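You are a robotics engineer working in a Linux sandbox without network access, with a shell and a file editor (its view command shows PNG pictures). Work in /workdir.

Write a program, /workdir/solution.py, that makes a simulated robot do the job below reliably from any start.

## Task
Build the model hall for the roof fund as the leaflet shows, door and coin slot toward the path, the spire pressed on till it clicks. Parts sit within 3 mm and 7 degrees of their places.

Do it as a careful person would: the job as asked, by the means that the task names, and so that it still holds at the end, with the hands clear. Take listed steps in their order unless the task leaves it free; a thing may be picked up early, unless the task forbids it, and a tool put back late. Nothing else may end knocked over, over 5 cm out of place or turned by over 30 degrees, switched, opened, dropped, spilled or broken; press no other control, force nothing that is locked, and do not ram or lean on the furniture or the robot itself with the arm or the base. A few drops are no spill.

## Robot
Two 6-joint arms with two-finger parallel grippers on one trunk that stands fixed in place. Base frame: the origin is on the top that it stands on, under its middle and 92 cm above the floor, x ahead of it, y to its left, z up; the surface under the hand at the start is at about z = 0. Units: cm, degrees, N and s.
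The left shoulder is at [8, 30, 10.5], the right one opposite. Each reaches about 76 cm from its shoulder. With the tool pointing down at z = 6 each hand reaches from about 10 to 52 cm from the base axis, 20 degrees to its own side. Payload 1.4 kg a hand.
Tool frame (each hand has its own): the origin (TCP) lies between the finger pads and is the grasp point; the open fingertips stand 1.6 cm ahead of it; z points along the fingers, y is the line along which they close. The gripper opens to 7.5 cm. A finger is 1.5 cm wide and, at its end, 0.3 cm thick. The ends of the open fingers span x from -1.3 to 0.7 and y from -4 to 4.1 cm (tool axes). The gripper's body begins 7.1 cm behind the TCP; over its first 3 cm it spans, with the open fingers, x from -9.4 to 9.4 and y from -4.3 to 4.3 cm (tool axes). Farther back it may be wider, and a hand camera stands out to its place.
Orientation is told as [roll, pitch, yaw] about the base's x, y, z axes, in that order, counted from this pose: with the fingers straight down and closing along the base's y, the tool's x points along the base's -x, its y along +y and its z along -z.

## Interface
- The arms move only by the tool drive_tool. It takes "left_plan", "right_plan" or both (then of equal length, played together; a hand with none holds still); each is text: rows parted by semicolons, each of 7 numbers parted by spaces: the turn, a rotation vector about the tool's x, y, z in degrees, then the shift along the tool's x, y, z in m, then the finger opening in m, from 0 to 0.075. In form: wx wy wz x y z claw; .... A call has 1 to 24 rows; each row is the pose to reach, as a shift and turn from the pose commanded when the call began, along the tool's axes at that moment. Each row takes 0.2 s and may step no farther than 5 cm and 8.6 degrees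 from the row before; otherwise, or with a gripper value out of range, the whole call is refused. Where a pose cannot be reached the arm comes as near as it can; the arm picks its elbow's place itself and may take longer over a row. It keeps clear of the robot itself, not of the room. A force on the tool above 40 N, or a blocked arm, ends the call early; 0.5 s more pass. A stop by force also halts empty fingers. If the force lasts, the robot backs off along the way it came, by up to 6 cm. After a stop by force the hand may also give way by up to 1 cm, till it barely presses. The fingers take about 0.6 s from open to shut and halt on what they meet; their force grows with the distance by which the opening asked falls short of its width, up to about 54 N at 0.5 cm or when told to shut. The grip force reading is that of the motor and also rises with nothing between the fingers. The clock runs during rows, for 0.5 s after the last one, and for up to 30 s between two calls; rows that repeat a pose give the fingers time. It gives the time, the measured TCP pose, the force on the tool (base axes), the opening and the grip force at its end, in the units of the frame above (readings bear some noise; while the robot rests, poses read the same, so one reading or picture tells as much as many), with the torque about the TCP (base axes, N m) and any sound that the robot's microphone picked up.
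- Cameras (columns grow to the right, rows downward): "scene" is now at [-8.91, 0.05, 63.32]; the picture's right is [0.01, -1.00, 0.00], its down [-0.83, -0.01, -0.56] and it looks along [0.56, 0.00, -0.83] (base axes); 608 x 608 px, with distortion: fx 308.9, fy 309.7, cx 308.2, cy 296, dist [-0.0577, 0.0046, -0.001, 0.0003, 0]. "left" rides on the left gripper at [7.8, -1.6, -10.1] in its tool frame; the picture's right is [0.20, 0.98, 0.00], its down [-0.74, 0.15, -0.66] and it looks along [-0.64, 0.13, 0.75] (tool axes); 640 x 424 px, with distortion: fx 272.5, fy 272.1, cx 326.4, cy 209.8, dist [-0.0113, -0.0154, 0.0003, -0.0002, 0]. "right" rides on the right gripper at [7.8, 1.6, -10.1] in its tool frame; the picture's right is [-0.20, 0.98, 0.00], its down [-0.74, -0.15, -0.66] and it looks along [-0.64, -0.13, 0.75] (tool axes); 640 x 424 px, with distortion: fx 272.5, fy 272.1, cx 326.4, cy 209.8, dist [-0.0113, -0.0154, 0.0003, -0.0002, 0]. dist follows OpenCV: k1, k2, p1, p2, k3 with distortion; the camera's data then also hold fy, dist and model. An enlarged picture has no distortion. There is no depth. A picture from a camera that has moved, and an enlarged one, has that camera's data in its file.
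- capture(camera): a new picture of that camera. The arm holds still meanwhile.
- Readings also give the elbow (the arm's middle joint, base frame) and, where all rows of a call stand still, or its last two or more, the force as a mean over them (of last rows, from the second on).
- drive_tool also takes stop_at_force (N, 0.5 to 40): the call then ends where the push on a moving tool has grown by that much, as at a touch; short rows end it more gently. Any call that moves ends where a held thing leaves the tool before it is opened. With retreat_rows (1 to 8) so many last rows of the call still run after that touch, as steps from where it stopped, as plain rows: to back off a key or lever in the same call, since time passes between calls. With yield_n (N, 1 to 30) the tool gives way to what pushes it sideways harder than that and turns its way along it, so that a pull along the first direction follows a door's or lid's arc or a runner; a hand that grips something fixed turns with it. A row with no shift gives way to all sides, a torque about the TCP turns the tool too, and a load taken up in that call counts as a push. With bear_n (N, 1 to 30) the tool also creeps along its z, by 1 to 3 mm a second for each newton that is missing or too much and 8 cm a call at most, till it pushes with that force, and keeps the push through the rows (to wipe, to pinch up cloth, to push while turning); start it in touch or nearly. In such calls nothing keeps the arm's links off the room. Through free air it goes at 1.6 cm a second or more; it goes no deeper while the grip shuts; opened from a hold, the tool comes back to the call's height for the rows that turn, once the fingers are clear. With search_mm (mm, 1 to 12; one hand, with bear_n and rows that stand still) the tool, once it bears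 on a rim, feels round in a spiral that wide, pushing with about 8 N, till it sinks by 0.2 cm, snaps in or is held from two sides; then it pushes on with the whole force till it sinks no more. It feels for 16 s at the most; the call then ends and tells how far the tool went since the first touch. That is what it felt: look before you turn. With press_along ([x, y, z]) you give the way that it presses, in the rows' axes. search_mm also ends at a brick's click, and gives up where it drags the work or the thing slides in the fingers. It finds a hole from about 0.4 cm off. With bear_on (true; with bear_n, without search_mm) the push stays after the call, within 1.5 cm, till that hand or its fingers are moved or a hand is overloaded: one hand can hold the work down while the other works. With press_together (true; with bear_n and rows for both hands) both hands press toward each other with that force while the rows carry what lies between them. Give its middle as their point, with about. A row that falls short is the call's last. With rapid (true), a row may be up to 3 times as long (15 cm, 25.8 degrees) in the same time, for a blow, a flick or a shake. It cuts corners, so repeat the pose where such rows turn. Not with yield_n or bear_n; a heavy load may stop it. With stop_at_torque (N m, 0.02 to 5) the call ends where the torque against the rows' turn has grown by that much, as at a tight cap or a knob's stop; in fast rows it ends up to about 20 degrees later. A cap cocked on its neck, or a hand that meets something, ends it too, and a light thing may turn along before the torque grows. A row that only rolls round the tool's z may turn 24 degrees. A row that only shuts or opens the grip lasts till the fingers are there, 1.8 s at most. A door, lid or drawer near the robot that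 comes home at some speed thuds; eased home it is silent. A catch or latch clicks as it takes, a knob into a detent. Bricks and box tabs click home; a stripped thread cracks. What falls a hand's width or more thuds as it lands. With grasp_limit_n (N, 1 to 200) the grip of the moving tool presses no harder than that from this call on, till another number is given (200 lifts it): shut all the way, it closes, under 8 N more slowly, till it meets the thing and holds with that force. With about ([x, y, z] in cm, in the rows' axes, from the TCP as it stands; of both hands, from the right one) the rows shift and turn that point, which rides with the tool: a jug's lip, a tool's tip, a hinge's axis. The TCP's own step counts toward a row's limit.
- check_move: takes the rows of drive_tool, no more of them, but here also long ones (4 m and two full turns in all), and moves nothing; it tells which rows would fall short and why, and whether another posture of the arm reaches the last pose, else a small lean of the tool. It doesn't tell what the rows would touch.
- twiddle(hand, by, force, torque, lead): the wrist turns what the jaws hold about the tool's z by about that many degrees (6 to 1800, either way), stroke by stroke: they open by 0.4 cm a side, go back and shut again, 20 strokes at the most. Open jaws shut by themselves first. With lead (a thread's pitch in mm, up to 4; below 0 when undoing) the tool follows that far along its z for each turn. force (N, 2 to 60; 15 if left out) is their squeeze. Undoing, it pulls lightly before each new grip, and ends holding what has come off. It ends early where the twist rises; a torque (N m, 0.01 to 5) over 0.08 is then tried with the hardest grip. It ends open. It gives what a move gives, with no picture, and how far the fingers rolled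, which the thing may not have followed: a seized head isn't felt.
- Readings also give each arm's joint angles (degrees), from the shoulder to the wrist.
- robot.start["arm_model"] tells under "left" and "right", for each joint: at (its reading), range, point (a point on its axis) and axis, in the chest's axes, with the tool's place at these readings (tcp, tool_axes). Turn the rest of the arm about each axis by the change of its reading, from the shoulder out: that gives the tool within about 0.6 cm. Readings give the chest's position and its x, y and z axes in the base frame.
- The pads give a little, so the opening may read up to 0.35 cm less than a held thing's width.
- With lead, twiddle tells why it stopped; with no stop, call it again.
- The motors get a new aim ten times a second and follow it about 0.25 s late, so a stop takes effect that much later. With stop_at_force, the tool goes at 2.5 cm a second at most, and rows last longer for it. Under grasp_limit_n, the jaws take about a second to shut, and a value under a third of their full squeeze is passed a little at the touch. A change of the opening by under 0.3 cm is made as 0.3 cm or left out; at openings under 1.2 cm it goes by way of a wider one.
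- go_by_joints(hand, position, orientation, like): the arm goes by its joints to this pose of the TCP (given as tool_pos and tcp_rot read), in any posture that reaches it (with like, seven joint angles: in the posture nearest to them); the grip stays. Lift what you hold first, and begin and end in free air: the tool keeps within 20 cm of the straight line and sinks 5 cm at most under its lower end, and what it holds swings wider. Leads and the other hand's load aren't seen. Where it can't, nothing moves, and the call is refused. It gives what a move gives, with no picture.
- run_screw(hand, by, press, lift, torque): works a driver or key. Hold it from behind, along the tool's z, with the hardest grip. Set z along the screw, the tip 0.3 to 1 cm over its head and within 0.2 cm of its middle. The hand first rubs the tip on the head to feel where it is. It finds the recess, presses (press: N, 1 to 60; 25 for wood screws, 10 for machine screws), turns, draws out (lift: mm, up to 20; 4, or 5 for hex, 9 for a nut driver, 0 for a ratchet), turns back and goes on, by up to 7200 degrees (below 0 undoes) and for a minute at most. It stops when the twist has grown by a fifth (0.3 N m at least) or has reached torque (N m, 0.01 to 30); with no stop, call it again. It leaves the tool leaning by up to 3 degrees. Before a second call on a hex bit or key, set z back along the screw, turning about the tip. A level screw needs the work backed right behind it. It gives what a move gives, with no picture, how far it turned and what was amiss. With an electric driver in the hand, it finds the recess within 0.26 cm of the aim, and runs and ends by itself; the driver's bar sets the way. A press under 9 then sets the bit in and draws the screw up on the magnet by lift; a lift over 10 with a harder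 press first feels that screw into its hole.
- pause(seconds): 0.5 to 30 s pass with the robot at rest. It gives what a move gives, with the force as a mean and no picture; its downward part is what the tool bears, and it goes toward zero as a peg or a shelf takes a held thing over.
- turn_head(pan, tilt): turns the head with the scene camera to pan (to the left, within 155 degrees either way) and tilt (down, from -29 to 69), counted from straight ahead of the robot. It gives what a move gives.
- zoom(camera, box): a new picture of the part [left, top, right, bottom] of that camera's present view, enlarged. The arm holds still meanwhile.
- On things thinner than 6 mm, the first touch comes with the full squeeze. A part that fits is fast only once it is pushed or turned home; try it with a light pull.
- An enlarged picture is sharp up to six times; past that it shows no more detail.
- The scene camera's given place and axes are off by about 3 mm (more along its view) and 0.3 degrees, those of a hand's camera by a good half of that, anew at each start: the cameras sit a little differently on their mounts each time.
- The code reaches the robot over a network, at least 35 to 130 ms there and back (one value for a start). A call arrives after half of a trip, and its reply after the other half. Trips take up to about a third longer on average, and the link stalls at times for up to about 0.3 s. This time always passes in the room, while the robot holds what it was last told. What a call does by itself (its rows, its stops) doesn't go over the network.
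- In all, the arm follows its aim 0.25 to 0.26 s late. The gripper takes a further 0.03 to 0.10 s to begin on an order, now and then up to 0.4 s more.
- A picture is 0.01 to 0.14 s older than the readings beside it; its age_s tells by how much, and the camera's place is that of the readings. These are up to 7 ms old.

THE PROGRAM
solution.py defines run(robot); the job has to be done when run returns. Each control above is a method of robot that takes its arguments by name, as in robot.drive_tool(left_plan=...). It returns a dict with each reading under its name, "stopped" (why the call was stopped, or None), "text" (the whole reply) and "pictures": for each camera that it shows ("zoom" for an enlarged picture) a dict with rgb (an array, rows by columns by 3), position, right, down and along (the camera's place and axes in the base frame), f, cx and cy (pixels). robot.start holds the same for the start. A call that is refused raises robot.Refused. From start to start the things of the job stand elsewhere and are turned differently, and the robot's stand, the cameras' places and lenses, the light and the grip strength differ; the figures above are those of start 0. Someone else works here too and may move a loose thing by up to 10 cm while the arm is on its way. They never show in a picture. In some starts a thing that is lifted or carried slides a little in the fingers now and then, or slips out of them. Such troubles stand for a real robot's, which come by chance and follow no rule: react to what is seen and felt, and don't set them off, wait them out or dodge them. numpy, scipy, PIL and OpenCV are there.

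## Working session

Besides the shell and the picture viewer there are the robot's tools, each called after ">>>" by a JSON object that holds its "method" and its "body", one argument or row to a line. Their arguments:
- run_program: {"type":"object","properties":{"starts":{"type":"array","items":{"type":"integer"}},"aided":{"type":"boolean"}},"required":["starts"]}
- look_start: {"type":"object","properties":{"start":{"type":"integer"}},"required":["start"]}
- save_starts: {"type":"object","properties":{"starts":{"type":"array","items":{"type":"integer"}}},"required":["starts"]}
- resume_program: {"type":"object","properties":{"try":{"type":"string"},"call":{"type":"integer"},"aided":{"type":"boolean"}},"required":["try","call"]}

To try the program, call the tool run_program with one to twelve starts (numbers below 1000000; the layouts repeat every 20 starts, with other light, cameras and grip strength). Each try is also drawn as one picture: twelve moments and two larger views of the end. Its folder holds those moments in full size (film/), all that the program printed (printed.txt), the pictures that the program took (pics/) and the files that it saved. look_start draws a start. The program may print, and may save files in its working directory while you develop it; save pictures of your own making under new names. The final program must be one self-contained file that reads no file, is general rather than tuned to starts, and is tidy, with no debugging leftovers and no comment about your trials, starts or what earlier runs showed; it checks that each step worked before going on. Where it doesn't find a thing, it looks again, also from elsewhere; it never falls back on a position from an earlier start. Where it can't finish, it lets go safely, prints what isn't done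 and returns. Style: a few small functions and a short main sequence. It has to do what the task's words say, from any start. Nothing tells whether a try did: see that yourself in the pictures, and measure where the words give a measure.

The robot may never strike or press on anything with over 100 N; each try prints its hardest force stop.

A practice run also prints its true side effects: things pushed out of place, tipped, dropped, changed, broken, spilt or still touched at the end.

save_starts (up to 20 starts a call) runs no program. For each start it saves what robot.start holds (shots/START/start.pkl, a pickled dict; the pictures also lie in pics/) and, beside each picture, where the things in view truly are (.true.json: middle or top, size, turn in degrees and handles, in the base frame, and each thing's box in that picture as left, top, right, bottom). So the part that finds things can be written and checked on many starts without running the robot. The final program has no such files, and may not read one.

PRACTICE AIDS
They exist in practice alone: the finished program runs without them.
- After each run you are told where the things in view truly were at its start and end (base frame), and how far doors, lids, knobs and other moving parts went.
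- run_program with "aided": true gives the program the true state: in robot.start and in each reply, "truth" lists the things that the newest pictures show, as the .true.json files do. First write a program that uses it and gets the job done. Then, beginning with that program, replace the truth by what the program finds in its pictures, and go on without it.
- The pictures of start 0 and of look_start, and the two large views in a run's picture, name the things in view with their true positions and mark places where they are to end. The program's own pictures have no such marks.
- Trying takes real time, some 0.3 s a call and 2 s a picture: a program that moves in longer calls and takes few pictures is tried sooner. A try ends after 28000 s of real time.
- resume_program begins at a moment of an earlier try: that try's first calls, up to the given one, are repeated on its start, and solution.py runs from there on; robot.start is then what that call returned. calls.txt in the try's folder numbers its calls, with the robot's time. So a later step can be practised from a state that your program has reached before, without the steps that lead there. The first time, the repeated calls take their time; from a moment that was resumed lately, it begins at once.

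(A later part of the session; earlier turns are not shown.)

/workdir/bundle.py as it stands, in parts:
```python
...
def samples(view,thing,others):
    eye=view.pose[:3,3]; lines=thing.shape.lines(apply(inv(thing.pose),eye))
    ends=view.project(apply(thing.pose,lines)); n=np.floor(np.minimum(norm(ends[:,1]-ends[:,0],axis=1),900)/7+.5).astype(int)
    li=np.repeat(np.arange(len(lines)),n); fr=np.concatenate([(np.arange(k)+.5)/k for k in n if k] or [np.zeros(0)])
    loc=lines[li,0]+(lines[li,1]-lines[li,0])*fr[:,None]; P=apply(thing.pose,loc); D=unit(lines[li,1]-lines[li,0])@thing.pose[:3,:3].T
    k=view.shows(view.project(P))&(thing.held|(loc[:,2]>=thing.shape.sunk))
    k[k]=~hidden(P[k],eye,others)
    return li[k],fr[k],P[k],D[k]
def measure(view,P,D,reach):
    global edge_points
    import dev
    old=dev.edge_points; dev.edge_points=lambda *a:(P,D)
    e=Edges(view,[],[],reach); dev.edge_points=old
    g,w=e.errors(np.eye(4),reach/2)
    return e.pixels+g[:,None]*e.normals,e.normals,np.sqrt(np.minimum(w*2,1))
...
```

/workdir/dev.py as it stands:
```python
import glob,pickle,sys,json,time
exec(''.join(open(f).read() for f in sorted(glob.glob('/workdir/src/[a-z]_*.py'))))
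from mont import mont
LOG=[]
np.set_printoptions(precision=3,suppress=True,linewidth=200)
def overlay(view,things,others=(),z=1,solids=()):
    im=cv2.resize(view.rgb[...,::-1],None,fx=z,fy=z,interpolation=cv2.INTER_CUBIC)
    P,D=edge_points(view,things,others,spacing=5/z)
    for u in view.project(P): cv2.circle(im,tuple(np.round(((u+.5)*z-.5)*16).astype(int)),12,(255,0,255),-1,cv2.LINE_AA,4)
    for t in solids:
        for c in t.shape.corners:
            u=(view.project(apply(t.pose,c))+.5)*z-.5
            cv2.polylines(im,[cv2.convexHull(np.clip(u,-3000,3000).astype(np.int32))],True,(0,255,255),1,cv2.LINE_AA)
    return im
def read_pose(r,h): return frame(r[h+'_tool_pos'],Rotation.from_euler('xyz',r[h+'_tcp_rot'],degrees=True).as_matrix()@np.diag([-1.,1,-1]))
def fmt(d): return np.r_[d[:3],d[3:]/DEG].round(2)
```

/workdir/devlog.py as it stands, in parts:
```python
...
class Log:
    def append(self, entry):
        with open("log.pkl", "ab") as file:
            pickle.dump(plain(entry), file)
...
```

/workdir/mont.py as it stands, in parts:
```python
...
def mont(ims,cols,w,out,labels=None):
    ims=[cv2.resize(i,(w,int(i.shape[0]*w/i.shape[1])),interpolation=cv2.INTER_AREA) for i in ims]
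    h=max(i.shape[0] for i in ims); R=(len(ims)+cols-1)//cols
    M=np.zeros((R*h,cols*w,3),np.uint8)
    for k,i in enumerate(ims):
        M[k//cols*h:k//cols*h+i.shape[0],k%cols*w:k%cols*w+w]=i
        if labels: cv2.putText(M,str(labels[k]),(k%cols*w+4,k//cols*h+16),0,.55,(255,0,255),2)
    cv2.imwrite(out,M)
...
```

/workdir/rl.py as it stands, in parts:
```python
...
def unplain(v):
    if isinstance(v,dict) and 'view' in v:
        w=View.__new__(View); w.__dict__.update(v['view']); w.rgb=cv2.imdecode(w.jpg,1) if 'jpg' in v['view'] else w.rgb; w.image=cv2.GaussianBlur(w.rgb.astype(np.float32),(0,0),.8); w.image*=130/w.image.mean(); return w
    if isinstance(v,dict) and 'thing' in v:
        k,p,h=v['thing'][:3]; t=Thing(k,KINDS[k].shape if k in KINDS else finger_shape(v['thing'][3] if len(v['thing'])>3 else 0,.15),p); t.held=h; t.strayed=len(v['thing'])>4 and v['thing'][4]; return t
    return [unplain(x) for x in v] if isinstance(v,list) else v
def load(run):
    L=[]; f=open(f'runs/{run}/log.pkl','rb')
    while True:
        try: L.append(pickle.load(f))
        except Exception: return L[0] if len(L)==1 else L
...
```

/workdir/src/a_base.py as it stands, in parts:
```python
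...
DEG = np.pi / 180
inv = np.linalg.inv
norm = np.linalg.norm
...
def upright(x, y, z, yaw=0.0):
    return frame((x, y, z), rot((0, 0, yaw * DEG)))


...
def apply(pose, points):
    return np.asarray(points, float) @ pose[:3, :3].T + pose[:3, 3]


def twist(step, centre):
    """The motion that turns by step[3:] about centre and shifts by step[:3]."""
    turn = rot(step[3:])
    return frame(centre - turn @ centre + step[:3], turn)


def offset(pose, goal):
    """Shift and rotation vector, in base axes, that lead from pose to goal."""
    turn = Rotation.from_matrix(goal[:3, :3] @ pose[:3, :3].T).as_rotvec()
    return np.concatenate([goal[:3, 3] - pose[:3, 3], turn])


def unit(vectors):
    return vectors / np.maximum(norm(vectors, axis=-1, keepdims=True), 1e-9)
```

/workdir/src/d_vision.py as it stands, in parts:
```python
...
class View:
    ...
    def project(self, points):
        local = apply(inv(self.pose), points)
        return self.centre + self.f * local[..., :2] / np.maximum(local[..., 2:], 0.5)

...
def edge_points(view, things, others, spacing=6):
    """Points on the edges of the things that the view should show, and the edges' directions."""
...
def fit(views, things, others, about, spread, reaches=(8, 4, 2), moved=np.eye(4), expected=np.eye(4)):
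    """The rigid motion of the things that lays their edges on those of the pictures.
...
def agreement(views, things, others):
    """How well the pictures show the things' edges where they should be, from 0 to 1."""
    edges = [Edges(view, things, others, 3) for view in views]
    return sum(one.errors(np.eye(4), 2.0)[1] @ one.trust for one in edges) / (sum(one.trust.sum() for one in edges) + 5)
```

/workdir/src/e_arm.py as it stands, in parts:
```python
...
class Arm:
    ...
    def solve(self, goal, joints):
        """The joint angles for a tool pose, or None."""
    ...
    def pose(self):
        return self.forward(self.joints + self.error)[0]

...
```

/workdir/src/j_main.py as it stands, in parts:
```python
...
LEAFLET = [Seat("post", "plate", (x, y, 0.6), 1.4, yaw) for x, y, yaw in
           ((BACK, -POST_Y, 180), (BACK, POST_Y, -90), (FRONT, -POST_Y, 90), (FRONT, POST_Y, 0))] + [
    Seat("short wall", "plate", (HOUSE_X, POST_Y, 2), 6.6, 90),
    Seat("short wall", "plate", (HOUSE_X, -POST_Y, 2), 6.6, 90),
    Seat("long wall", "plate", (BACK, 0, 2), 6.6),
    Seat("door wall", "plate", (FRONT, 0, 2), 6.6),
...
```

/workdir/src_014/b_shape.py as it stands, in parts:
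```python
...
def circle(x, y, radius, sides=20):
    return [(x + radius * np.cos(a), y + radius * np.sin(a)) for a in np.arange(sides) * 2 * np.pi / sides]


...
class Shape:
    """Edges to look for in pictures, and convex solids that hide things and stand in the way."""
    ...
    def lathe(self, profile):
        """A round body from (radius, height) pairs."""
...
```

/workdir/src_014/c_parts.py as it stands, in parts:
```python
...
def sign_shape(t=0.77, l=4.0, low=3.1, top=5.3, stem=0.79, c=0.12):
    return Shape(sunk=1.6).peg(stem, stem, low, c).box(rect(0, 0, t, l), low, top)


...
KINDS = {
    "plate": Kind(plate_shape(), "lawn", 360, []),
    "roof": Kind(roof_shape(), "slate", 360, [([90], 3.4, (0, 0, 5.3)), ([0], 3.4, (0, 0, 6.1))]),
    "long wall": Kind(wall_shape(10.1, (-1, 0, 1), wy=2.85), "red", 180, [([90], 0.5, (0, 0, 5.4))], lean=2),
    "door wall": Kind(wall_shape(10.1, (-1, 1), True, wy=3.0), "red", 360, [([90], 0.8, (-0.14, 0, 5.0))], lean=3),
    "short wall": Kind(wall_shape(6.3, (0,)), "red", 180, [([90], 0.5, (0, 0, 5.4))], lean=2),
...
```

View /workdir/pics/m.png

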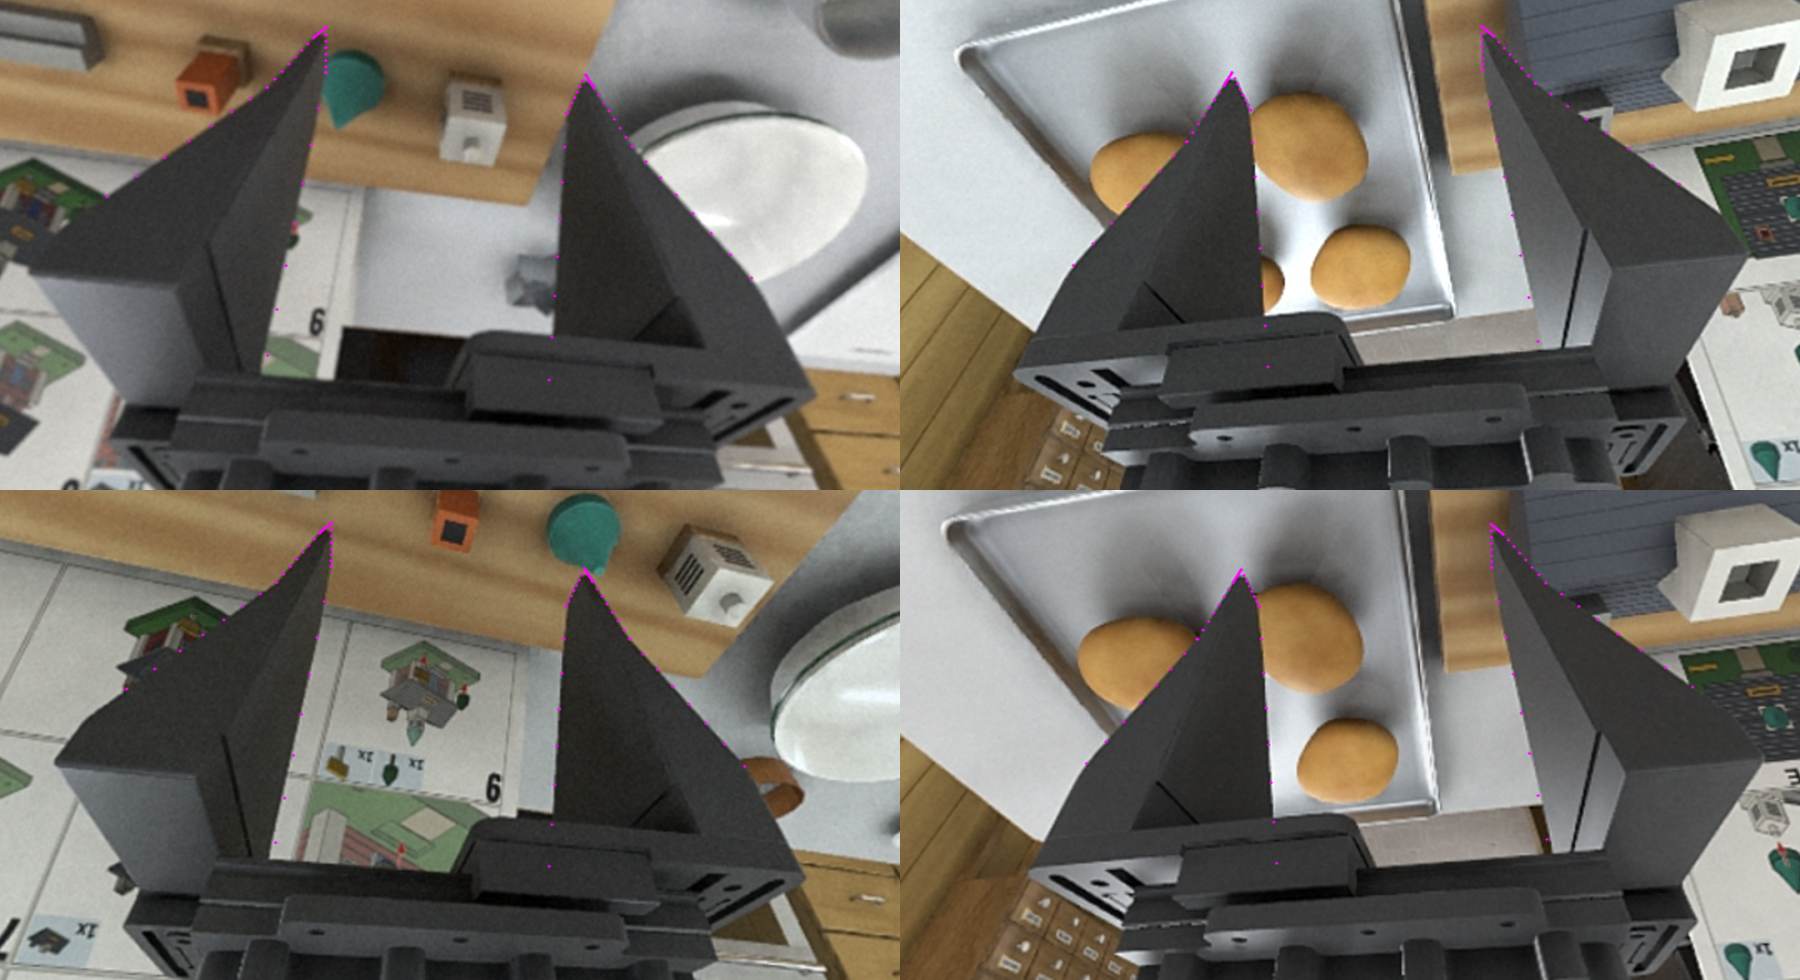

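```bash
cd /workdir; cat > fing.py <<'E'
from rl import *
import bundle as bd
G=[]
for k in (1,4,23,26,27,28,29,30,31,32):
    L=load('015_start%d'%k)
    for s in('left','right'):
        seen={}
        for e in L:
            if e[0]=='look' and e[1]==s and e[2]['view']['f']<350 and not any(t['thing'][2] and t['thing'][0]!='hand' for t in e[3]):
                w=e[3][-1]['thing'][3]
                if round(w) not in seen:
                    v=unplain(e[2]); v.pose=inv(e[7])@v.pose; v.w=w; seen[round(w)]=v
        g=list(seen.values()); G.append(dict(V=g,p0=g[0].pose.copy(),tag=(k,s),m=1 if s=='right' else -1))
    del L
print([len(g['V']) for g in G])
P0=np.array([[0.909,2.031,-4.6],[0.822,0.656,-1.337],[0.749,0.255,1.179],[0.6,0,1.6],[-0.607,0,1.588],[-4.5,0,-3.]]*2)
def lines(P,w,m): return np.array([[(p[0],m*s*(w/2+p[1]),p[2]) for p in P[o+i:o+i+2]] for s,o in((-1,0),(1,6)) for i in range(5)])
x=np.r_[P0.ravel(),np.zeros(6*len(G))]; x0=x.copy(); n=P0.size
sig=np.r_[np.full(n,.3),np.tile([.18,.18,.18,.2*DEG,.2*DEG,.2*DEG],len(G))]; sig[[2,17,20,35]]=1e-3
def setp(x,i):
    for v in G[i]['V']: v.pose=twist(x[n+6*i:n+6*i+6],G[i]['p0'][:3,3])@G[i]['p0']
for reach in (10,8,6,4,3,3):
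    obs=[]
    for i,g in enumerate(G):
        setp(x,i); o=[]
        for v in g['V']:
            l=lines(x[:n].reshape(-1,3),v.w,g['m']); e=v.project(l); cnt=np.maximum((norm(e[:,1]-e[:,0],axis=1)/3).astype(int),1)
            li=np.repeat(np.arange(len(l)),cnt); fr=np.concatenate([(np.arange(c)+.5)/c for c in cnt])
            k=~((li%5>=3)&(v.w<4)); li,fr=li[k],fr[k]
            P=l[li,0]+(l[li,1]-l[li,0])*fr[:,None]
            o.append((li,fr)+bd.measure(v,P,unit(l[li,1]-l[li,0]),reach))
        obs.append(o)
    def res(x,i):
        setp(x,i); R=[]
        for v,(li,fr,uv,nn,w) in zip(G[i]['V'],obs[i]):
            l=lines(x[:n].reshape(-1,3),v.w,G[i]['m']); R.append(((v.project(l[li,0]+(l[li,1]-l[li,0])*fr[:,None])-uv)*nn).sum(1)*w)
        return np.concatenate(R)
    for it in range(3):
        H=np.diag(sig**-2.); g=(x-x0)/sig**2; allr=[]
        for i in range(len(G)):
            r=res(x,i); cols=list(range(n))+list(range(n+6*i,n+6*i+6)); J=np.array([(res(x+1e-4*(np.arange(len(x))==c),i)-r)/1e-4 for c in cols]).T
            w=.2/(1+(r/(reach/4))**2); H[np.ix_(cols,cols)]+=(J.T*w)@J; g[cols]+=(J.T*w)@r; allr.append(r)
        x=x-np.linalg.solve(H,g)
    print(reach,np.median(np.abs(np.concatenate(allr))))
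print(x[:n].reshape(-1,3)); E=x[n:].reshape(-1,6); print('mean',fmt(E.mean(0)),'sd',fmt(E.std(0)))
for g,e,r in zip(G,E,allr): print(g['tag'],fmt(e),'TCP shift',(inv(twist(e,g['p0'][:3,3]))[:3,3]).round(2),np.median(np.abs(r)).round(2))
ims=[]
for i,j in ((0,0),(3,0),(3,1),(16,2)):
    v=G[i]['V'][j]; res(x,i); im=cv2.resize(v.rgb[...,::-1],None,fx=2,fy=2,interpolation=cv2.INTER_CUBIC); l=lines(x[:n].reshape(-1,3),v.w,G[i]['m'])
    for a,b in l:
        for u in v.project(np.linspace(a,b,8)): cv2.circle(im,tuple(np.round(((u+.5)*2-.5)*16).astype(int).tolist()),20,(255,0,255),-1,cv2.LINE_AA,4)
    ims.append(im[260:,100:1180])
mont(ims,2,900,'pics/m.png')
E
python3 fing.py
cat > /tmp/a.py <<'E'
from rl import *
for k in (1,4,23,26,27,28,29,30,31,32):
    L=load('015_start%d'%k); D={'left':[],'right':[]}
    for e in L:
        if e[0]=='look': s=e[1]
        if e[0]=='refit' and e[1].startswith('held') and e[3]>.88: D[s].append(e[4][:3])
    print(k,*[(s,np.median(d,0).round(2)) for s,d in D.items() if d])
E
python3 - < /tmp/a.py
```

```text
[5, 6, 6, 5, 2, 3, 6, 5, 6, 5, 6, 4, 6, 2, 6, 5, 3, 1, 6, 5]
10 0.5356931146834768
8 0.22427298993632766
6 0.15765772332876565
4 0.14772532374139857
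3 0.13966041424754794
3 0.13925856881877036
[[ 0.655  2.203 -4.6  ]
 [ 0.628  0.768 -1.09 ]
 [ 0.642  0.332  1.252]
 [ 0.738  0.037  1.674]
 [-0.592 -0.032  1.484]
 [-4.604  0.185 -3.   ]
 [ 0.612  2.208 -4.6  ]
 [ 0.611  0.754 -1.101]
 [ 0.613  0.272  1.578]
 [ 0.573  0.006  1.704]
 [-0.927 -0.045  1.227]
 [-4.583  0.162 -3.   ]]
mean [ 0.03 -0.05 -0.02 -0.03  0.   -0.  ] sd [0.13 0.1  0.15 0.07 0.04 0.05]
(1, 'left') [-0.25 -0.01 -0.05 -0.1  -0.1  -0.03] TCP shift [ 0.26 -0.02  0.07] 0.16
(1, 'right') [ 0.03 -0.03  0.23  0.03 -0.06  0.  ] TCP shift [-0.02  0.03 -0.22] 0.14
(4, 'left') [ 0.07 -0.09 -0.35 -0.02 -0.05 -0.  ] TCP shift [-0.06  0.08  0.35] 0.15
(4, 'right') [-0.07 -0.11  0.24 -0.01  0.02  0.04] TCP shift [ 0.06  0.11 -0.24] 0.13
(23, 'left') [ 0.25  0.09 -0.31 -0.16  0.02  0.1 ] TCP shift [-0.25 -0.1   0.31] 0.22
(23, 'right') [ 0.16  0.12  0.05 -0.11  0.06 -0.02] TCP shift [-0.17 -0.14 -0.06] 0.08
(26, 'left') [ 0.16 -0.03 -0.2   0.03 -0.04 -0.08] TCP shift [-0.15  0.03  0.21] 0.12
(26, 'right') [-0.08 -0.23 -0.07 -0.02 -0.01  0.07] TCP shift [0.08 0.23 0.07] 0.15
(27, 'left') [-0.25 -0.08  0.1   0.06 -0.03 -0.04] TCP shift [ 0.25  0.08 -0.1 ] 0.14
(27, 'right') [-0.04  0.07  0.07  0.1  -0.04 -0.1 ] TCP shift [ 0.05 -0.06 -0.06] 0.15
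(28, 'left') [ 0.02 -0.16 -0.04  0.04 -0.01 -0.03] TCP shift [-0.02  0.16  0.04] 0.15
(28, 'right') [-0.01 -0.15  0.15 -0.1   0.02  0.02] TCP shift [ 0.01  0.14 -0.15] 0.14
(29, 'left') [ 0.07 -0.09  0.08 -0.07  0.03  0.02] TCP shift [-0.08  0.09 -0.08] 0.14
(29, 'right') [-0.02  0.   -0.02 -0.13  0.04  0.07] TCP shift [ 0.01 -0.02  0.01] 0.15
(30, 'left') [ 0.16  0.06 -0.08 -0.08  0.04 -0.02] TCP shift [-0.17 -0.08  0.08] 0.15
(30, 'right') [ 0.11 -0.03 -0.07  0.01  0.06 -0.11] TCP shift [-0.12  0.01  0.06] 0.12
(31, 'left') [ 0.15 -0.25 -0.18  0.    0.05  0.06] TCP shift [-0.16  0.25  0.18] 0.11
(31, 'right') [-0.03 -0.    0.05 -0.01  0.01  0.01] TCP shift [ 0.03  0.   -0.05] 0.11
(32, 'left') [-0.    0.03  0.03 -0.03 -0.   -0.04] TCP shift [ 0.   -0.04 -0.03] 0.16
(32, 'right') [ 0.13 -0.13  0.04 -0.11  0.03  0.02] TCP shift [-0.13  0.11 -0.04] 0.13
1 ('left', array([-0.04,  0.02,  0.06])) ('right', array([-0.02,  0.02,  0.03]))
4 ('left', array([-0.01,  0.11, -0.02])) ('right', array([-0.06,  0.09,  0.02]))
23 ('left', array([ 0.01, -0.07,  0.04])) ('right', array([-0.02, -0.17, -0.02]))
26 ('left', array([ 0.02,  0.06, -0.02])) ('right', array([-0.03,  0.21,  0.04]))
27 ('left', array([-0.01,  0.12,  0.03])) ('right', array([-0.01, -0.07,  0.02]))
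28 ('left', array([-0.02,  0.18, -0.  ])) ('right', array([0.08, 0.12, 0.15]))
29 ('left', array([-0.02,  0.11, -0.  ])) ('right', array([-0.04, -0.04,  0.03]))
30 ('left', array([-0.02, -0.03,  0.01])) ('right', array([-0.02,  0.  ,  0.02]))
31 ('left', array([ 0.  ,  0.27, -0.04]))
32 ('left', array([-0.04, -0.  ,  0.06])) ('right', array([-0.03,  0.09,  0.01]))
```

View /workdir/pics/m.png

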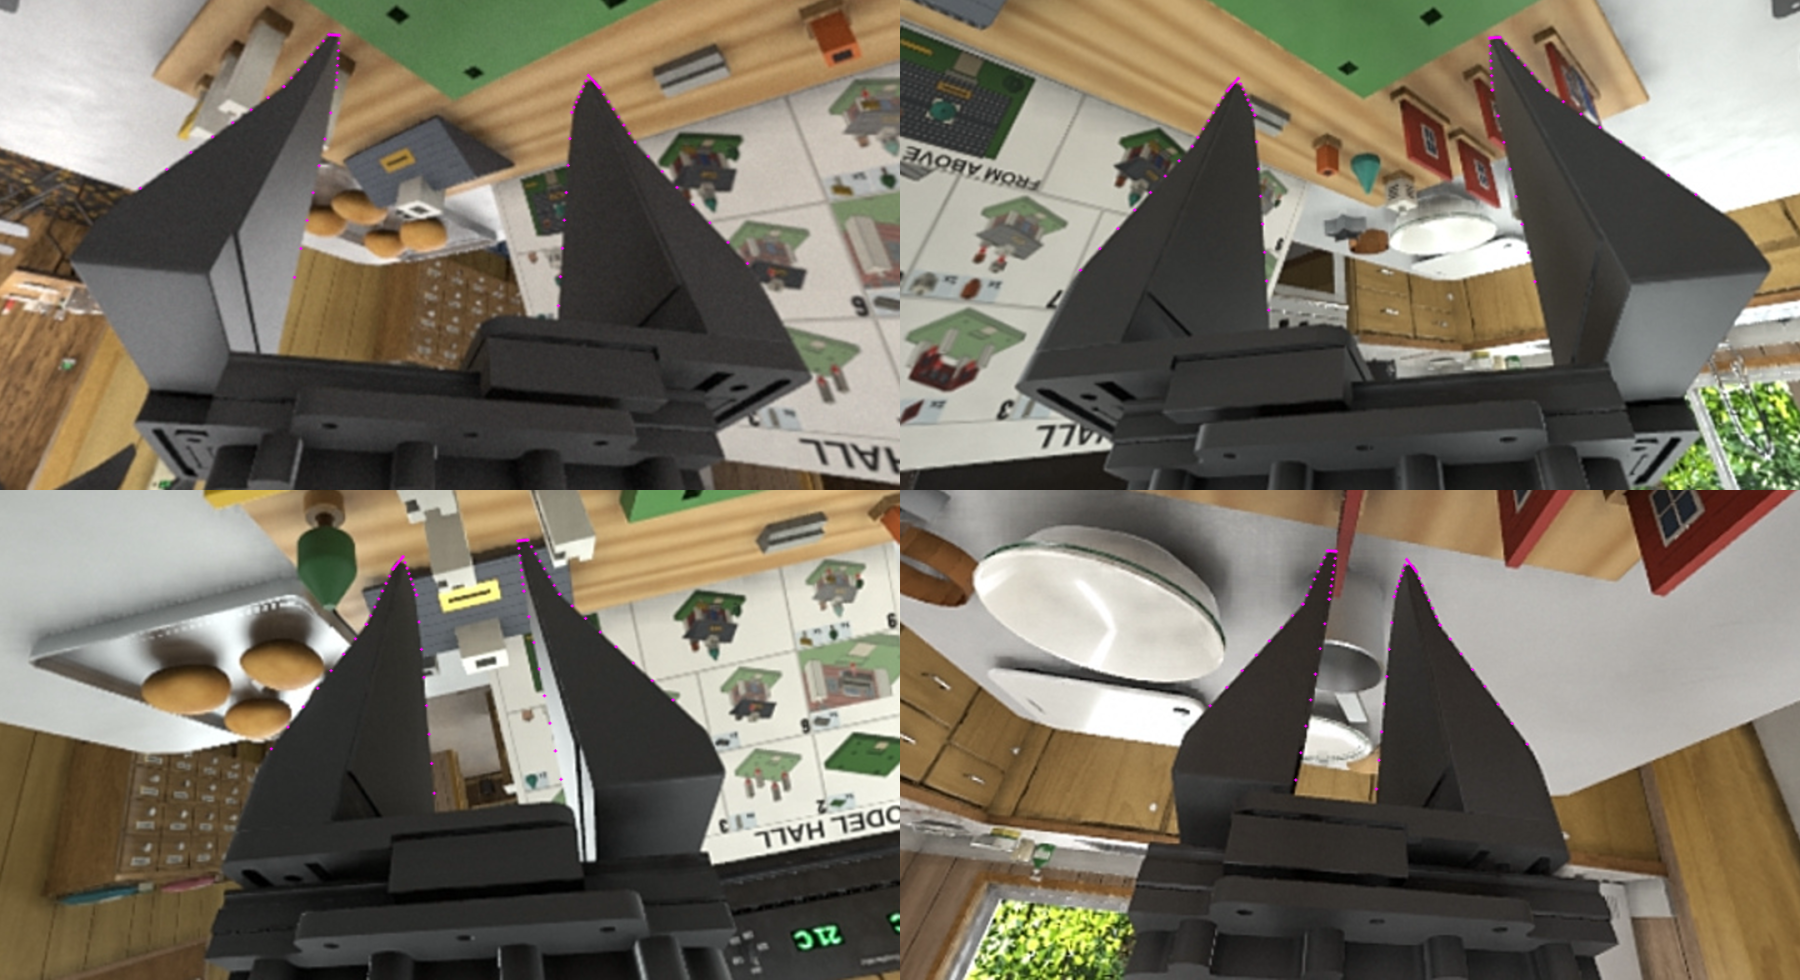

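```bash
cd /workdir
cat > /tmp/a.py <<'E'
from rl import *
import collections
D=collections.defaultdict(list)
for k in (1,4,23,26,27,28,29,30,31,32):
    L=load('015_start%d'%k)
    for i,e in enumerate(L):
        if e[0]=='look': s=e[1]; pose=e[7]
        if e[0]=='refit' and e[1].startswith('held'): kind=e[1][5:]; h=e
        if e[0]=='entered':
            D[kind].append('%d%s %s f%.2f hold%s lean%.0f'%(k,s[0],fmt(e[1])[[0,1,2,3,4]],h[3],fmt(h[4])[[0,2,4]],np.arcsin(-pose[2,0])/DEG))
for k in ('step','tree','sign','spire','chimney','tower','roof'):
    print(k); print('\n'.join('   '+d for d in D[k]))
E
python3 - < /tmp/a.py
```

```text
step
   1r [ 0.01 -0.04 -0.44 -0.28  0.46] f0.86 hold[-0.06  0.08  0.53] lean40
   4l [ 0.1  -0.01 -0.4   0.42  1.05] f0.90 hold[ 0.05 -0.05  0.19] lean39
   26l [-0.04  0.04 -0.42  0.68  0.66] f0.84 hold[-0.08  0.1   0.33] lean39
   27l [ 0.11  0.06 -0.52  1.18  0.19] f0.81 hold[-0.07  0.04  0.79] lean41
   28l [ 0.   -0.08  0.01  0.22 -2.85] f0.90 hold[-0.09  0.58 -0.44] lean42
   28l [-0.05 -0.07  0.    0.89 -3.24] f0.81 hold[-0.06  0.55 -0.71] lean42
   28l [ 0.14 -0.09  0.04  2.95 -5.11] f0.86 hold[-0.05  0.51  0.16] lean45
   28l [-0.3  -0.06 -0.42  0.86  0.07] f0.82 hold[0.08 0.35 0.09] lean40
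   29l [ 0.    0.05 -0.52  1.32  0.71] f0.85 hold[ 0.   -0.02  0.53] lean40
   30l [ 0.04  0.04 -0.5   0.74  0.58] f0.86 hold[ 0.02 -0.08  0.42] lean40
   32l [-0.    0.01 -0.5   1.09  0.76] f0.85 hold[-0.04  0.02  0.51] lean40
tree
   1r [ 0.43 -0.08 -0.53 -1.13 -4.06] f0.76 hold[ 0.04  0.01 -6.03] lean34
   4l [ 0.36  0.11 -0.46  2.58 -2.62] f0.77 hold[-0.16 -0.34 -6.17] lean33
   26r [ 0.27  0.02 -1.68 -1.16 -0.23] f0.53 hold[-0.11  0.27 -2.21] lean34
   27r [ 0.02  0.01 -0.09 -0.65 -0.33] f0.80 hold[ 0.04 -0.1  -2.28] lean34
   27r [ 0.27 -0.05 -1.35 -2.14 -1.91] f0.73 hold[ 0.05 -0.1  -3.72] lean34
   28r [ 0.14  0.01 -1.55 -0.61 -0.63] f0.67 hold[ 0.05 -0.08 -1.68] lean35
   30r [-0.15  0.04 -1.52 -1.24  2.33] f0.70 hold[ 0.08 -0.1  -0.2 ] lean33
   32r [ 0.23 -0.03 -1.55 -2.65 -1.94] f0.71 hold[ 0.07 -0.14 -2.41] lean35
sign
   4r [ 0.15 -0.06 -0.65 -1.92 -2.55] f0.95 hold[ 0.    0.07 -1.58] lean29
   26r [ 0.01 -0.06 -0.02 -0.76 -1.65] f0.90 hold[-0.03  0.07 -0.37] lean29
   26r [-0.05  0.03 -0.01 -0.89 -1.92] f0.92 hold[-0.01  0.06 -1.1 ] lean29
   26r [ 0.25 -0.05 -0.52 -1.81 -2.45] f0.94 hold[-0.01  0.06 -1.11] lean29
   27r [ 0.12 -0.06 -0.45 -1.02 -1.8 ] f0.96 hold[ 0.41  0.84 -0.79] lean29
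   30r [ 0.19 -0.07 -0.63 -1.65 -2.42] f0.96 hold[ 0.03 -0.   -1.79] lean28
   32r [ 0.22 -0.05 -1.03 -2.73 -2.44] f0.90 hold[ 0.02 -0.04 -1.29] lean29
spire
   1l [ 0.05 -0.05 -0.5   0.42  0.59] f0.83 hold[-0.04  0.01  0.51] lean32
   4l [-0.03  0.   -0.79  1.88  2.1 ] f0.81 hold[-0.2   0.05  0.66] lean30
   26l [ 0.04 -0.04 -0.68  0.68  0.96] f0.83 hold[-0.02 -0.    0.13] lean27
   27l [ 0.16 -0.17 -0.72  0.79  1.  ] f0.80 hold[-0.   -0.02 -0.05] lean23
   28l [ 0.11 -0.19 -0.76  1.13  0.93] f0.82 hold[-0.02  0.01 -0.06] lean23
   29l [ 0.15 -0.18 -0.75  1.14  1.21] f0.81 hold[ 0.   -0.02 -0.18] lean22
   30l [ 0.15 -0.18 -0.69  0.65  1.3 ] f0.83 hold[ 0.   -0.01  0.05] lean23
   32l [ 0.01 -0.04 -0.65  0.74  1.24] f0.80 hold[-0.   -0.03  0.07] lean27
chimney
   1r [ 0.03  0.   -0.63 -1.45  2.19] f0.86 hold[-0.51 -0.19  0.41] lean39
   4l [-0.05  0.02 -0.94  1.75  1.36] f0.82 hold[ 0.01 -0.04  0.79] lean28
   26l [ 0.02 -0.07 -0.53 -0.4   1.15] f0.87 hold[-0.02 -0.03 -0.52] lean24
   27l [ 0.02 -0.07 -0.54 -0.46  0.63] f0.84 hold[-0.06  0.01 -0.56] lean24
   28l [ 0.02 -0.05 -0.58  0.34  0.79] f0.85 hold[-0.02 -0.03 -0.6 ] lean23
   29l [ 0.01 -0.08 -0.57  0.26  1.58] f0.86 hold[-0.03 -0.02 -0.17] lean20
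   30l [-0.03 -0.03 -0.95  0.15  1.45] f0.87 hold[-0.06 -0.14 -0.63] lean24
   32l [ 0.03 -0.05 -0.44 -0.7   0.72] f0.82 hold[-0.   -0.05 -0.57] lean24
tower
   1l [ 0.04 -0.07 -0.45  0.27  1.02] f0.83 hold[-0.02  0.02  0.1 ] lean32
   4l [-0.08 -0.01 -0.97  1.28  2.71] f0.86 hold[-0.06  0.09  1.83] lean27
   26l [-0.09  0.04 -1.    0.99  1.54] f0.84 hold[-0.04  0.02  0.92] lean23
   27l [-0.    0.07 -1.    0.81  1.52] f0.81 hold[-0.04  0.06  0.58] lean24
   28l [ 0.02 -0.02 -0.82  1.08  1.61] f0.77 hold[-0.02  0.03  0.15] lean23
   29l [-0.14 -0.03 -0.81  1.68  1.91] f0.82 hold[ 0.18  0.12 -0.66] lean21
   30l [ 0.04 -0.03 -0.58 -1.02  0.38] f0.75 hold[-0.03  0.04  0.11] lean25
   32l [ 0.08  0.01 -0.4   1.07 -0.33] f0.83 hold[-0.07  0.11 -0.39] lean24
roof
   1r [-0.04  0.03 -0.66 -0.33  0.72] f0.98 hold[0.18 0.4  0.19] lean19
   4r [ 0.05  0.02 -0.66 -0.62  0.48] f0.94 hold[-0.02 -0.01  0.06] lean40
   26r [ 0.03  0.07 -0.62 -0.77  0.16] f0.95 hold[-0.   0.   0.1] lean32
   27r [-0.05  0.04 -0.66 -0.57 -0.03] f0.97 hold[-0.   -0.01 -0.08] lean28
   28r [ 0.03  0.02 -0.64 -0.29  0.53] f0.90 hold[0.13 0.27 0.03] lean19
   29l [ 0.06 -0.06 -0.69  0.61  0.9 ] f0.93 hold[-0.22 -0.36 -0.37] lean28
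   30r [-0.05 -0.03 -0.51 -0.4   0.22] f0.95 hold[-0.   -0.01  0.05] lean32
   32r [-0.01 -0.04 -0.66 -0.64  0.53] f0.90 hold[-0.01 -0.01  0.1 ] lean19
```

```bash
cd /workdir; cat > /tmp/a.py <<'E'
from rl import *
ims=[]
for kind,pl in (('sign',(-5.6,-6.6,.5)),('tree',(-5.6,6.6,.5))):
  for k in (1,4,26,27,28,30,32):
    L=load('015_start%d'%k)
    for i,e in enumerate(L):
        if e[0]=='placed '+kind:
            j=i
            while L[j][0]!='look': j-=1
            x=unplain(L[j]); v,T=x[2],x[3]; vw=unplain(L[j-1][2])
            p=[t for t in T if t.kind==kind][0]; p.pose=T[0].pose@upright(*pl)
            m,f=fit([v,vw],[p],T,p.pose,[.5,.5,.5,3*DEG,3*DEG,3*DEG],(8,4,3,2))
            m2,f2=fit([v,vw],[p],T,p.pose,[.5,.5,.003,.1*DEG,.1*DEG,3*DEG],(8,4,3,2))
            print(kind,k,'%.2f'%f,fmt(offset(p.pose,m@p.pose)),'%.2f'%f2,fmt(offset(p.pose,m2@p.pose))[:2])
            if k in(30,32): ims.append(overlay(v,[t for t in T if t.kind!='hand'],T,1.5))
mont(ims,2,960,'pics/m.png')
E
python3 - < /tmp/a.py
```

```text
sign 4 0.96 [ 0.14 -0.05 -0.04 -0.51 -1.55 -0.62] 0.83 [-0.04 -0.01]
sign 26 0.95 [ 0.18 -0.02 -0.02 -0.24 -1.61 -0.33] 0.83 [0.01 0.  ]
sign 27 0.94 [ 0.13 -0.01 -0.02 -0.33 -1.4  -0.5 ] 0.83 [-0.02  0.02]
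sign 30 0.96 [ 0.15 -0.04 -0.03 -0.36 -1.71 -0.61] 0.89 [-0.03 -0.01]
sign 32 0.96 [ 0.13 -0.06 -0.03 -0.44 -1.75 -1.46] 0.85 [-0.05 -0.02]
tree 1 0.64 [ 0.03  0.01 -0.07 -0.23 -0.28 -0.04] 0.58 [-0.07  0.03]
tree 4 0.65 [ 0.05  0.01 -0.15 -0.01  1.09  0.16] 0.57 [-0.08 -0.01]
tree 26 0.70 [ 0.08 -0.06 -0.24 -0.39  1.61  0.09] 0.46 [-0.11  0.04]
tree 27 0.60 [ 0.1  -0.02 -0.08 -0.46 -0.46  0.39] 0.51 [-0.07  0.04]
tree 28 0.55 [ 0.15 -0.08 -0.1  -0.83 -0.72  0.13] 0.47 [-0.1   0.03]
tree 30 0.64 [ 0.11 -0.   -0.09  0.12 -0.5   0.25] 0.56 [-0.08 -0.  ]
tree 32 0.63 [ 0.1   0.01 -0.1   0.08 -0.43 -0.  ] 0.54 [-0.11  0.02]
```

View /workdir/pics/m.png

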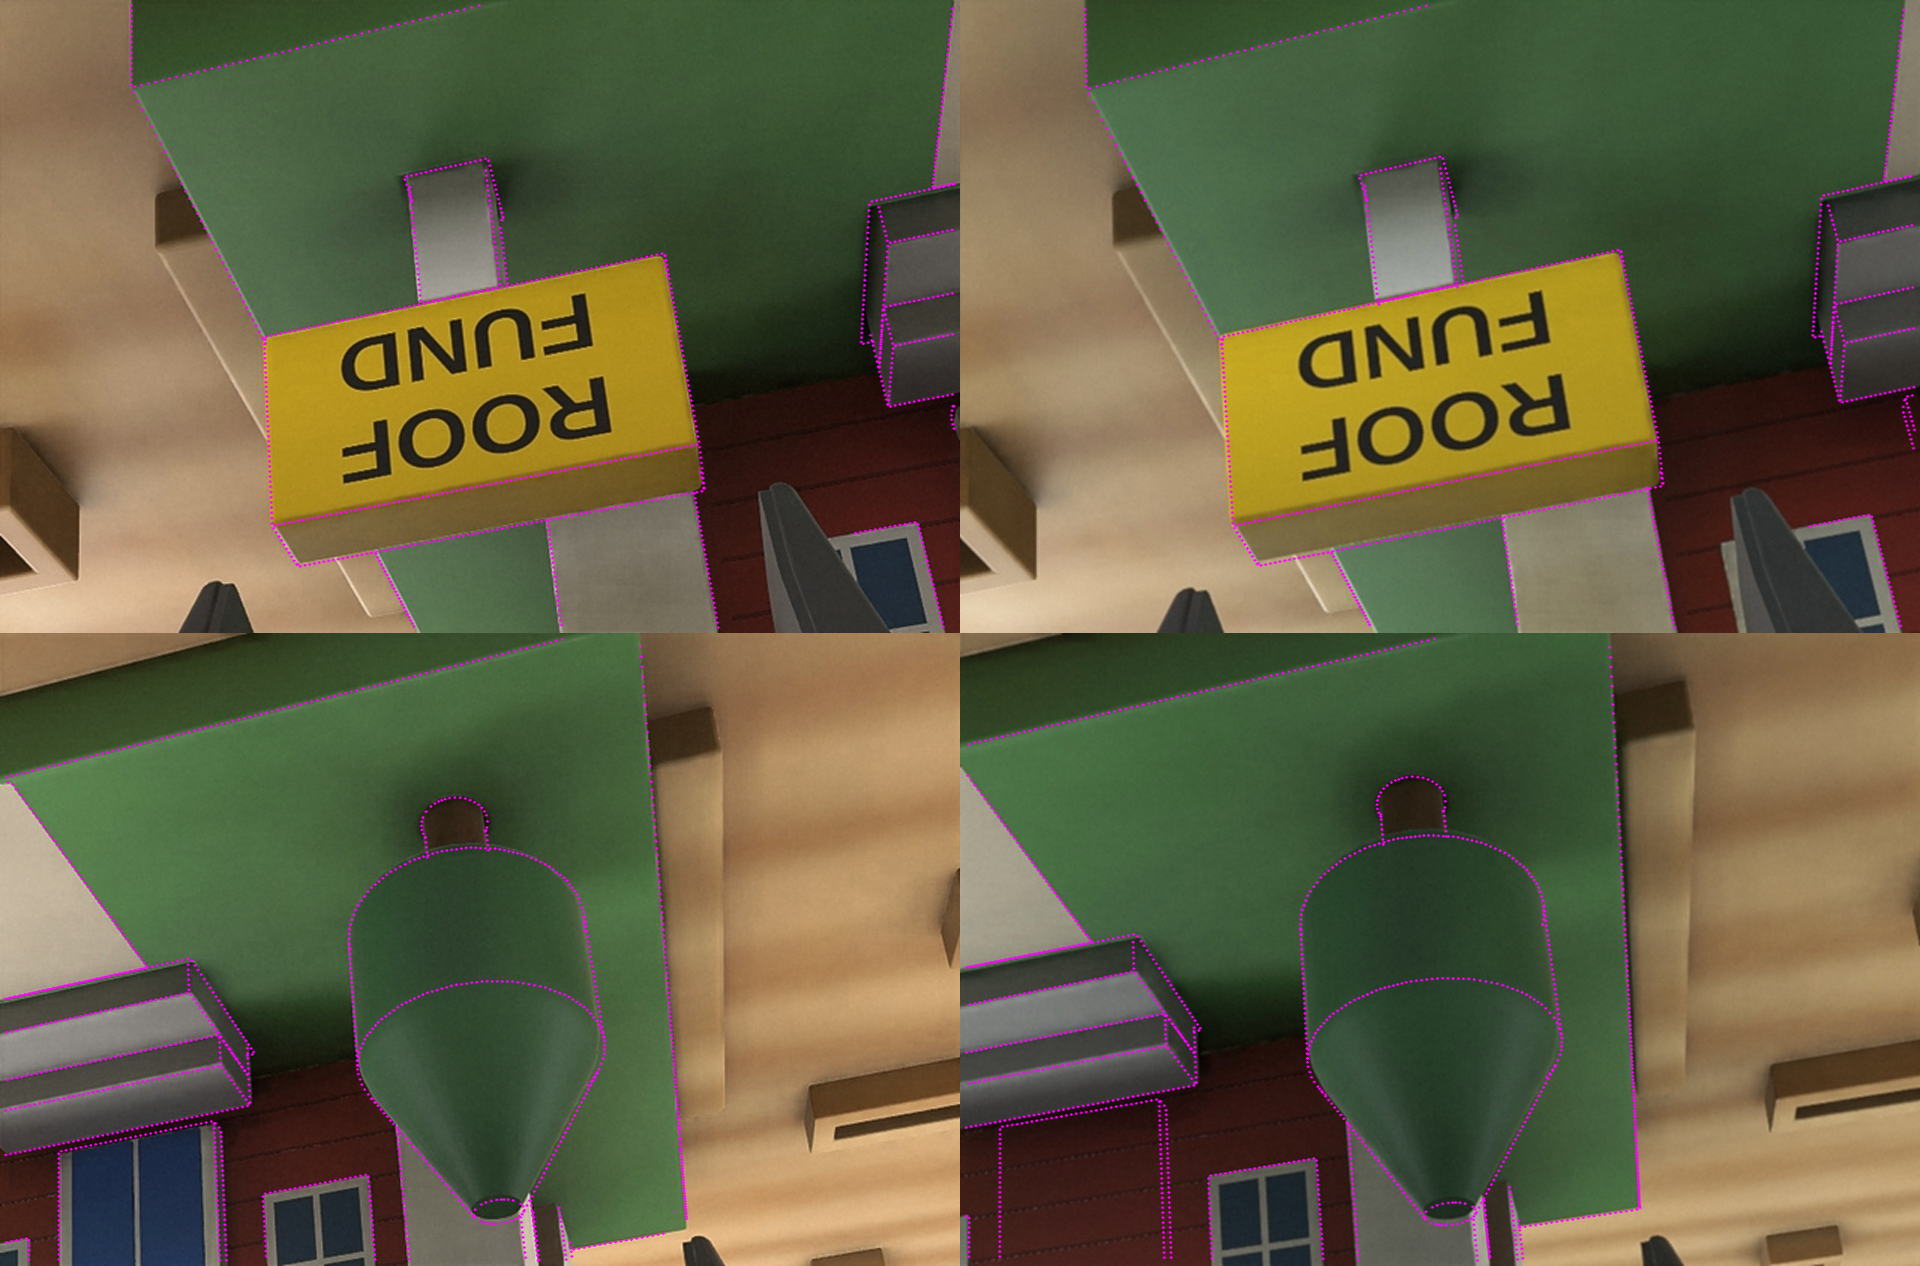

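```bash
cd /workdir; cat > b5.py <<'E'
from rl import *
import bundle as bd, functools, inspect
def tree2(stem=0.4, low=3.3, r0=1.5, r1=1.5, mid=5.1, r2=0.3, top=7.1,c=.1):
    s=Shape(sunk=1.6).lathe([(stem - c, 0), (stem, c), (stem, low)]).lathe([(r0, low), (r1, mid), (r2, top)])
    s.edges=[e for e in s.edges if abs(e[0][2]-mid)>1e-6 and abs(e[0][2]-c)>1e-6]
    return s
def sign2(t=0.8, l=4.0, low=3.1, top=5.3, stem=0.8, c=0.12): return sign_shape(t,l,low,top,stem,c)
B={'tree':tree2,'sign':sign2,'spire':spire_shape,'step':step_shape,'tower':tower_shape,'chimney':chimney_shape,'roof':roof_shape,'post':post_shape,'door wall':functools.partial(wall_shape,10.1,(-1,1),True)}
kind=sys.argv[1]; fixed=sys.argv[2].split(','); seat=[s for s in LEAFLET if s.kind==kind][0]
obs=[]
for k in (1,4,26,27,28,30):
    L=load('015_start%d'%k); n=0; lastq=None
    for i,e in enumerate(L):
        if e[0]=='look' and e[2]['view']['f']>350:
            T=[t for t in e[3] if t['thing'][0]==kind]; t=T[0]['thing']; base=[u['thing'][1] for u in e[3] if u['thing'][0]==seat.base][0]
            nom=base@upright(*seat.place)
            if not t[2] and norm(t[1][:3,3]-nom[:3,3])<.6 or t[2] and L[i+1][0]=='refit' and .2<t[1][2,3]-nom[2,3]-seat.depth<2 and norm(t[1][:2,3]-nom[:2,3])<1:
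                key=(t[2],tuple((e[5]/.05).round()))
                if key==lastq: continue
                lastq=key; x=unplain(e); v,T=x[2],x[3]; me=[u for u in T if u.kind==kind][0]
                if not me.held:
                    me.pose=nom@upright(0,0,0,90*round(offset(nom,me.pose)[5]/DEG/90) if KINDS[kind].period==90 else 0)
                    if len(edge_points(v,[me],T)[0])<60: continue
                obs.append(dict(v=v,me=me,T=T,p0=me.pose.copy(),tag=(k,i,me.held)))
        if e[0]=='survey' and any(t['thing'][0]==kind for t in e[2]):
            x=unplain(e); v,T=x[1],x[2]; me=[u for u in T if u.kind==kind][0]; base=[u for u in T if u.kind==seat.base]
            if base and norm(me.pose[:3,3]-(base[0].pose@upright(*seat.place))[:3,3])<.6 and i>len(L)-10:
                me.pose=base[0].pose@upright(*seat.place); obs.append(dict(v=v,me=me,T=T,p0=me.pose.copy(),tag=(k,i,'head')))
    del L
print(len(obs),sum(o['me'].held for o in obs))
names=[(n,p.default) for n,p in inspect.signature(B[kind]).parameters.items() if isinstance(p.default,float) and n not in fixed]
n=len(names); x=np.r_[[d for _,d in names],np.zeros(6*len(obs))]; x0=x.copy()
sig=np.r_[[.1]*n,np.concatenate([[.2,.2,.2,2*DEG,2*DEG,2*DEG] if o['me'].held else [.02,.02,.015,.3*DEG,.3*DEG,1*DEG] for o in obs])]
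cache={}
def shape(x):
    key=tuple(x[:n])
    if key not in cache: cache[key]=B[kind](**{a:b for (a,_),b in zip(names,x)})
    return cache[key]
def setp(x,i):
    o=obs[i]; o['me'].shape=shape(x); o['me'].pose=twist(x[n+6*i:n+6*i+6],o['p0'][:3,3])@o['p0']
for reach in (9,6,4,3):
    for i,o in enumerate(obs):
        setp(x,i); li,fr,P,D=bd.samples(o['v'],o['me'],o['T']); o['m']=(li,fr)+bd.measure(o['v'],P,D,reach)
    def res(x,i):
        setp(x,i); o=obs[i]; t,v=o['me'],o['v']; li,fr,uv,nn,w=o['m']; l=t.shape.lines(apply(inv(t.pose),v.pose[:3,3]))
        return ((v.project(apply(t.pose,l[li,0]+(l[li,1]-l[li,0])*fr[:,None]))-uv)*nn).sum(1)*w
    for it in range(3):
        H=np.diag(sig**-2.); g=(x-x0)/sig**2; allr=[]
        for i in range(len(obs)):
            r=res(x,i); cols=list(range(n))+list(range(n+6*i,n+6*i+6)); J=np.array([(res(x+1e-4*(np.arange(len(x))==c),i)-r)/1e-4 for c in cols]).T
            w=.2/(1+(r/(reach/4))**2); H[np.ix_(cols,cols)]+=(J.T*w)@J; g[cols]+=(J.T*w)@r; allr.append(r)
        x=x-np.linalg.solve(H,g)
sd=np.sqrt(np.diag(inv(H)))
print(kind,np.median(np.abs(np.concatenate(allr))).round(2),' '.join(f'{a}={v:.3f}'+('?' if s>.02 else '') for (a,_),v,s in zip(names,x,sd)))
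for h in (False,True):
    E=np.array([x[n+6*i:n+6*i+6] for i,o in enumerate(obs) if o['me'].held==h]); 
    if len(E): print('held',h,'mean',fmt(E.mean(0)),'sd',fmt(E.std(0)))
for i in range(len(obs)): setp(x,i)
print(np.round([agreement([o['v']],[o['me']],o['T']) for o in obs],2))
sel=[o for o in obs if o['me'].held][:2]+[o for o in obs if not o['me'].held][:2]
mont([overlay(o['v'],[o['me']],o['T'],1.4) for o in sel],2,900,'pics/m.png',[str(o['tag']) for o in sel])
E
python3 b5.py sign x; python3 b5.py 'door wall' x;  python3 b5.py spire x; python3 b5.py tree x
```

```text
18 10
sign 0.24 t=0.796 l=3.990 low=3.125 top=5.272 stem=0.807 c=0.103
held False mean [-0.   -0.   -0.   -0.07 -0.05 -0.09] sd [0.01 0.01 0.   0.09 0.08 0.09]
held True mean [-0.06  0.01  0.04 -0.17  0.   -0.15] sd [0.09 0.01 0.03 0.49 0.82 0.5 ]
[0.86 0.86 0.85 0.89 0.87 0.72 0.74 0.78 0.85 0.88 0.81 0.83 0.83 0.82 0.87 0.8  0.89 0.87]
85 6
door wall 0.22 t=0.491 h=6.431? w0=2.391 w1=5.194 ww=1.812 wx=0.281 dw=2.800 d0=1.045 dh=5.090 dx=0.537 c=0.112? wy=3.003 dl=0.001?
held False mean [-0.    0.   -0.   -0.02  0.   -0.1 ] sd [0.01 0.02 0.01 0.14 0.09 0.31]
held True mean [-0.01  0.01  0.01  0.3   0.05 -0.04] sd [0.02 0.01 0.03 0.18 0.12 0.21]
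[0.77 0.63 0.78 0.76 0.89 0.86 0.88 0.93 0.73 0.64 0.83 0.66 0.87 0.79 0.79 0.8  0.78 0.83 0.75 0.75 0.77 0.88 0.8  0.73 0.69 0.84 0.85 0.91 0.93 0.75 0.82 0.78 0.82 0.79 0.7  0.65 0.74 0.6  0.59
 0.88 0.84 0.85 0.86 0.88 0.86 0.92 0.89 0.72 0.74 0.77 0.79 0.69 0.72 0.71 0.9  0.61 0.47 0.04 0.52 0.54 0.42 0.02 0.32 0.75 0.77 0.81 0.81 0.82 0.83 0.82 0.78 0.87 0.86 0.86 0.72 0.66 0.84 0.68
 0.83 0.86 0.85 0.91 0.74 0.86 0.72]
20 8
spire 0.3 r=1.605 low=1.004 r1=1.482 tip=0.187? top=4.007?
held False mean [ 0.01 -0.02  0.01  0.05  0.09  0.  ] sd [0.01 0.01 0.01 0.08 0.07 0.01]
held True mean [ 0.06 -0.04 -0.06  0.29  0.21  0.01] sd [0.03 0.02 0.02 0.24 0.46 0.04]
[0.66 0.57 0.65 0.66 0.66 0.73 0.64 0.63 0.63 0.63 0.24 0.44 0.63 0.24 0.45 0.45 0.62 0.61 0.59 0.63]
25 15
tree 0.31 stem=0.385 low=3.224 r0=1.450 r1=1.514 mid=5.073 r2=0.301 top=7.098 c=0.100?
held False mean [-0.    0.   -0.   -0.05 -0.01  0.  ] sd [0.   0.   0.   0.11 0.06 0.01]
held True mean [-0.03  0.    0.09 -0.29 -0.69 -0.01] sd [0.03 0.02 0.03 0.56 0.28 0.01]
[0.71 0.69 0.75 0.75 0.73 0.69 0.41 0.66 0.64 0.38 0.71 0.69 0.69 0.68 0.52 0.35 0.69 0.66 0.67 0.69 0.7  0.57 0.71 0.7  0.39]
```

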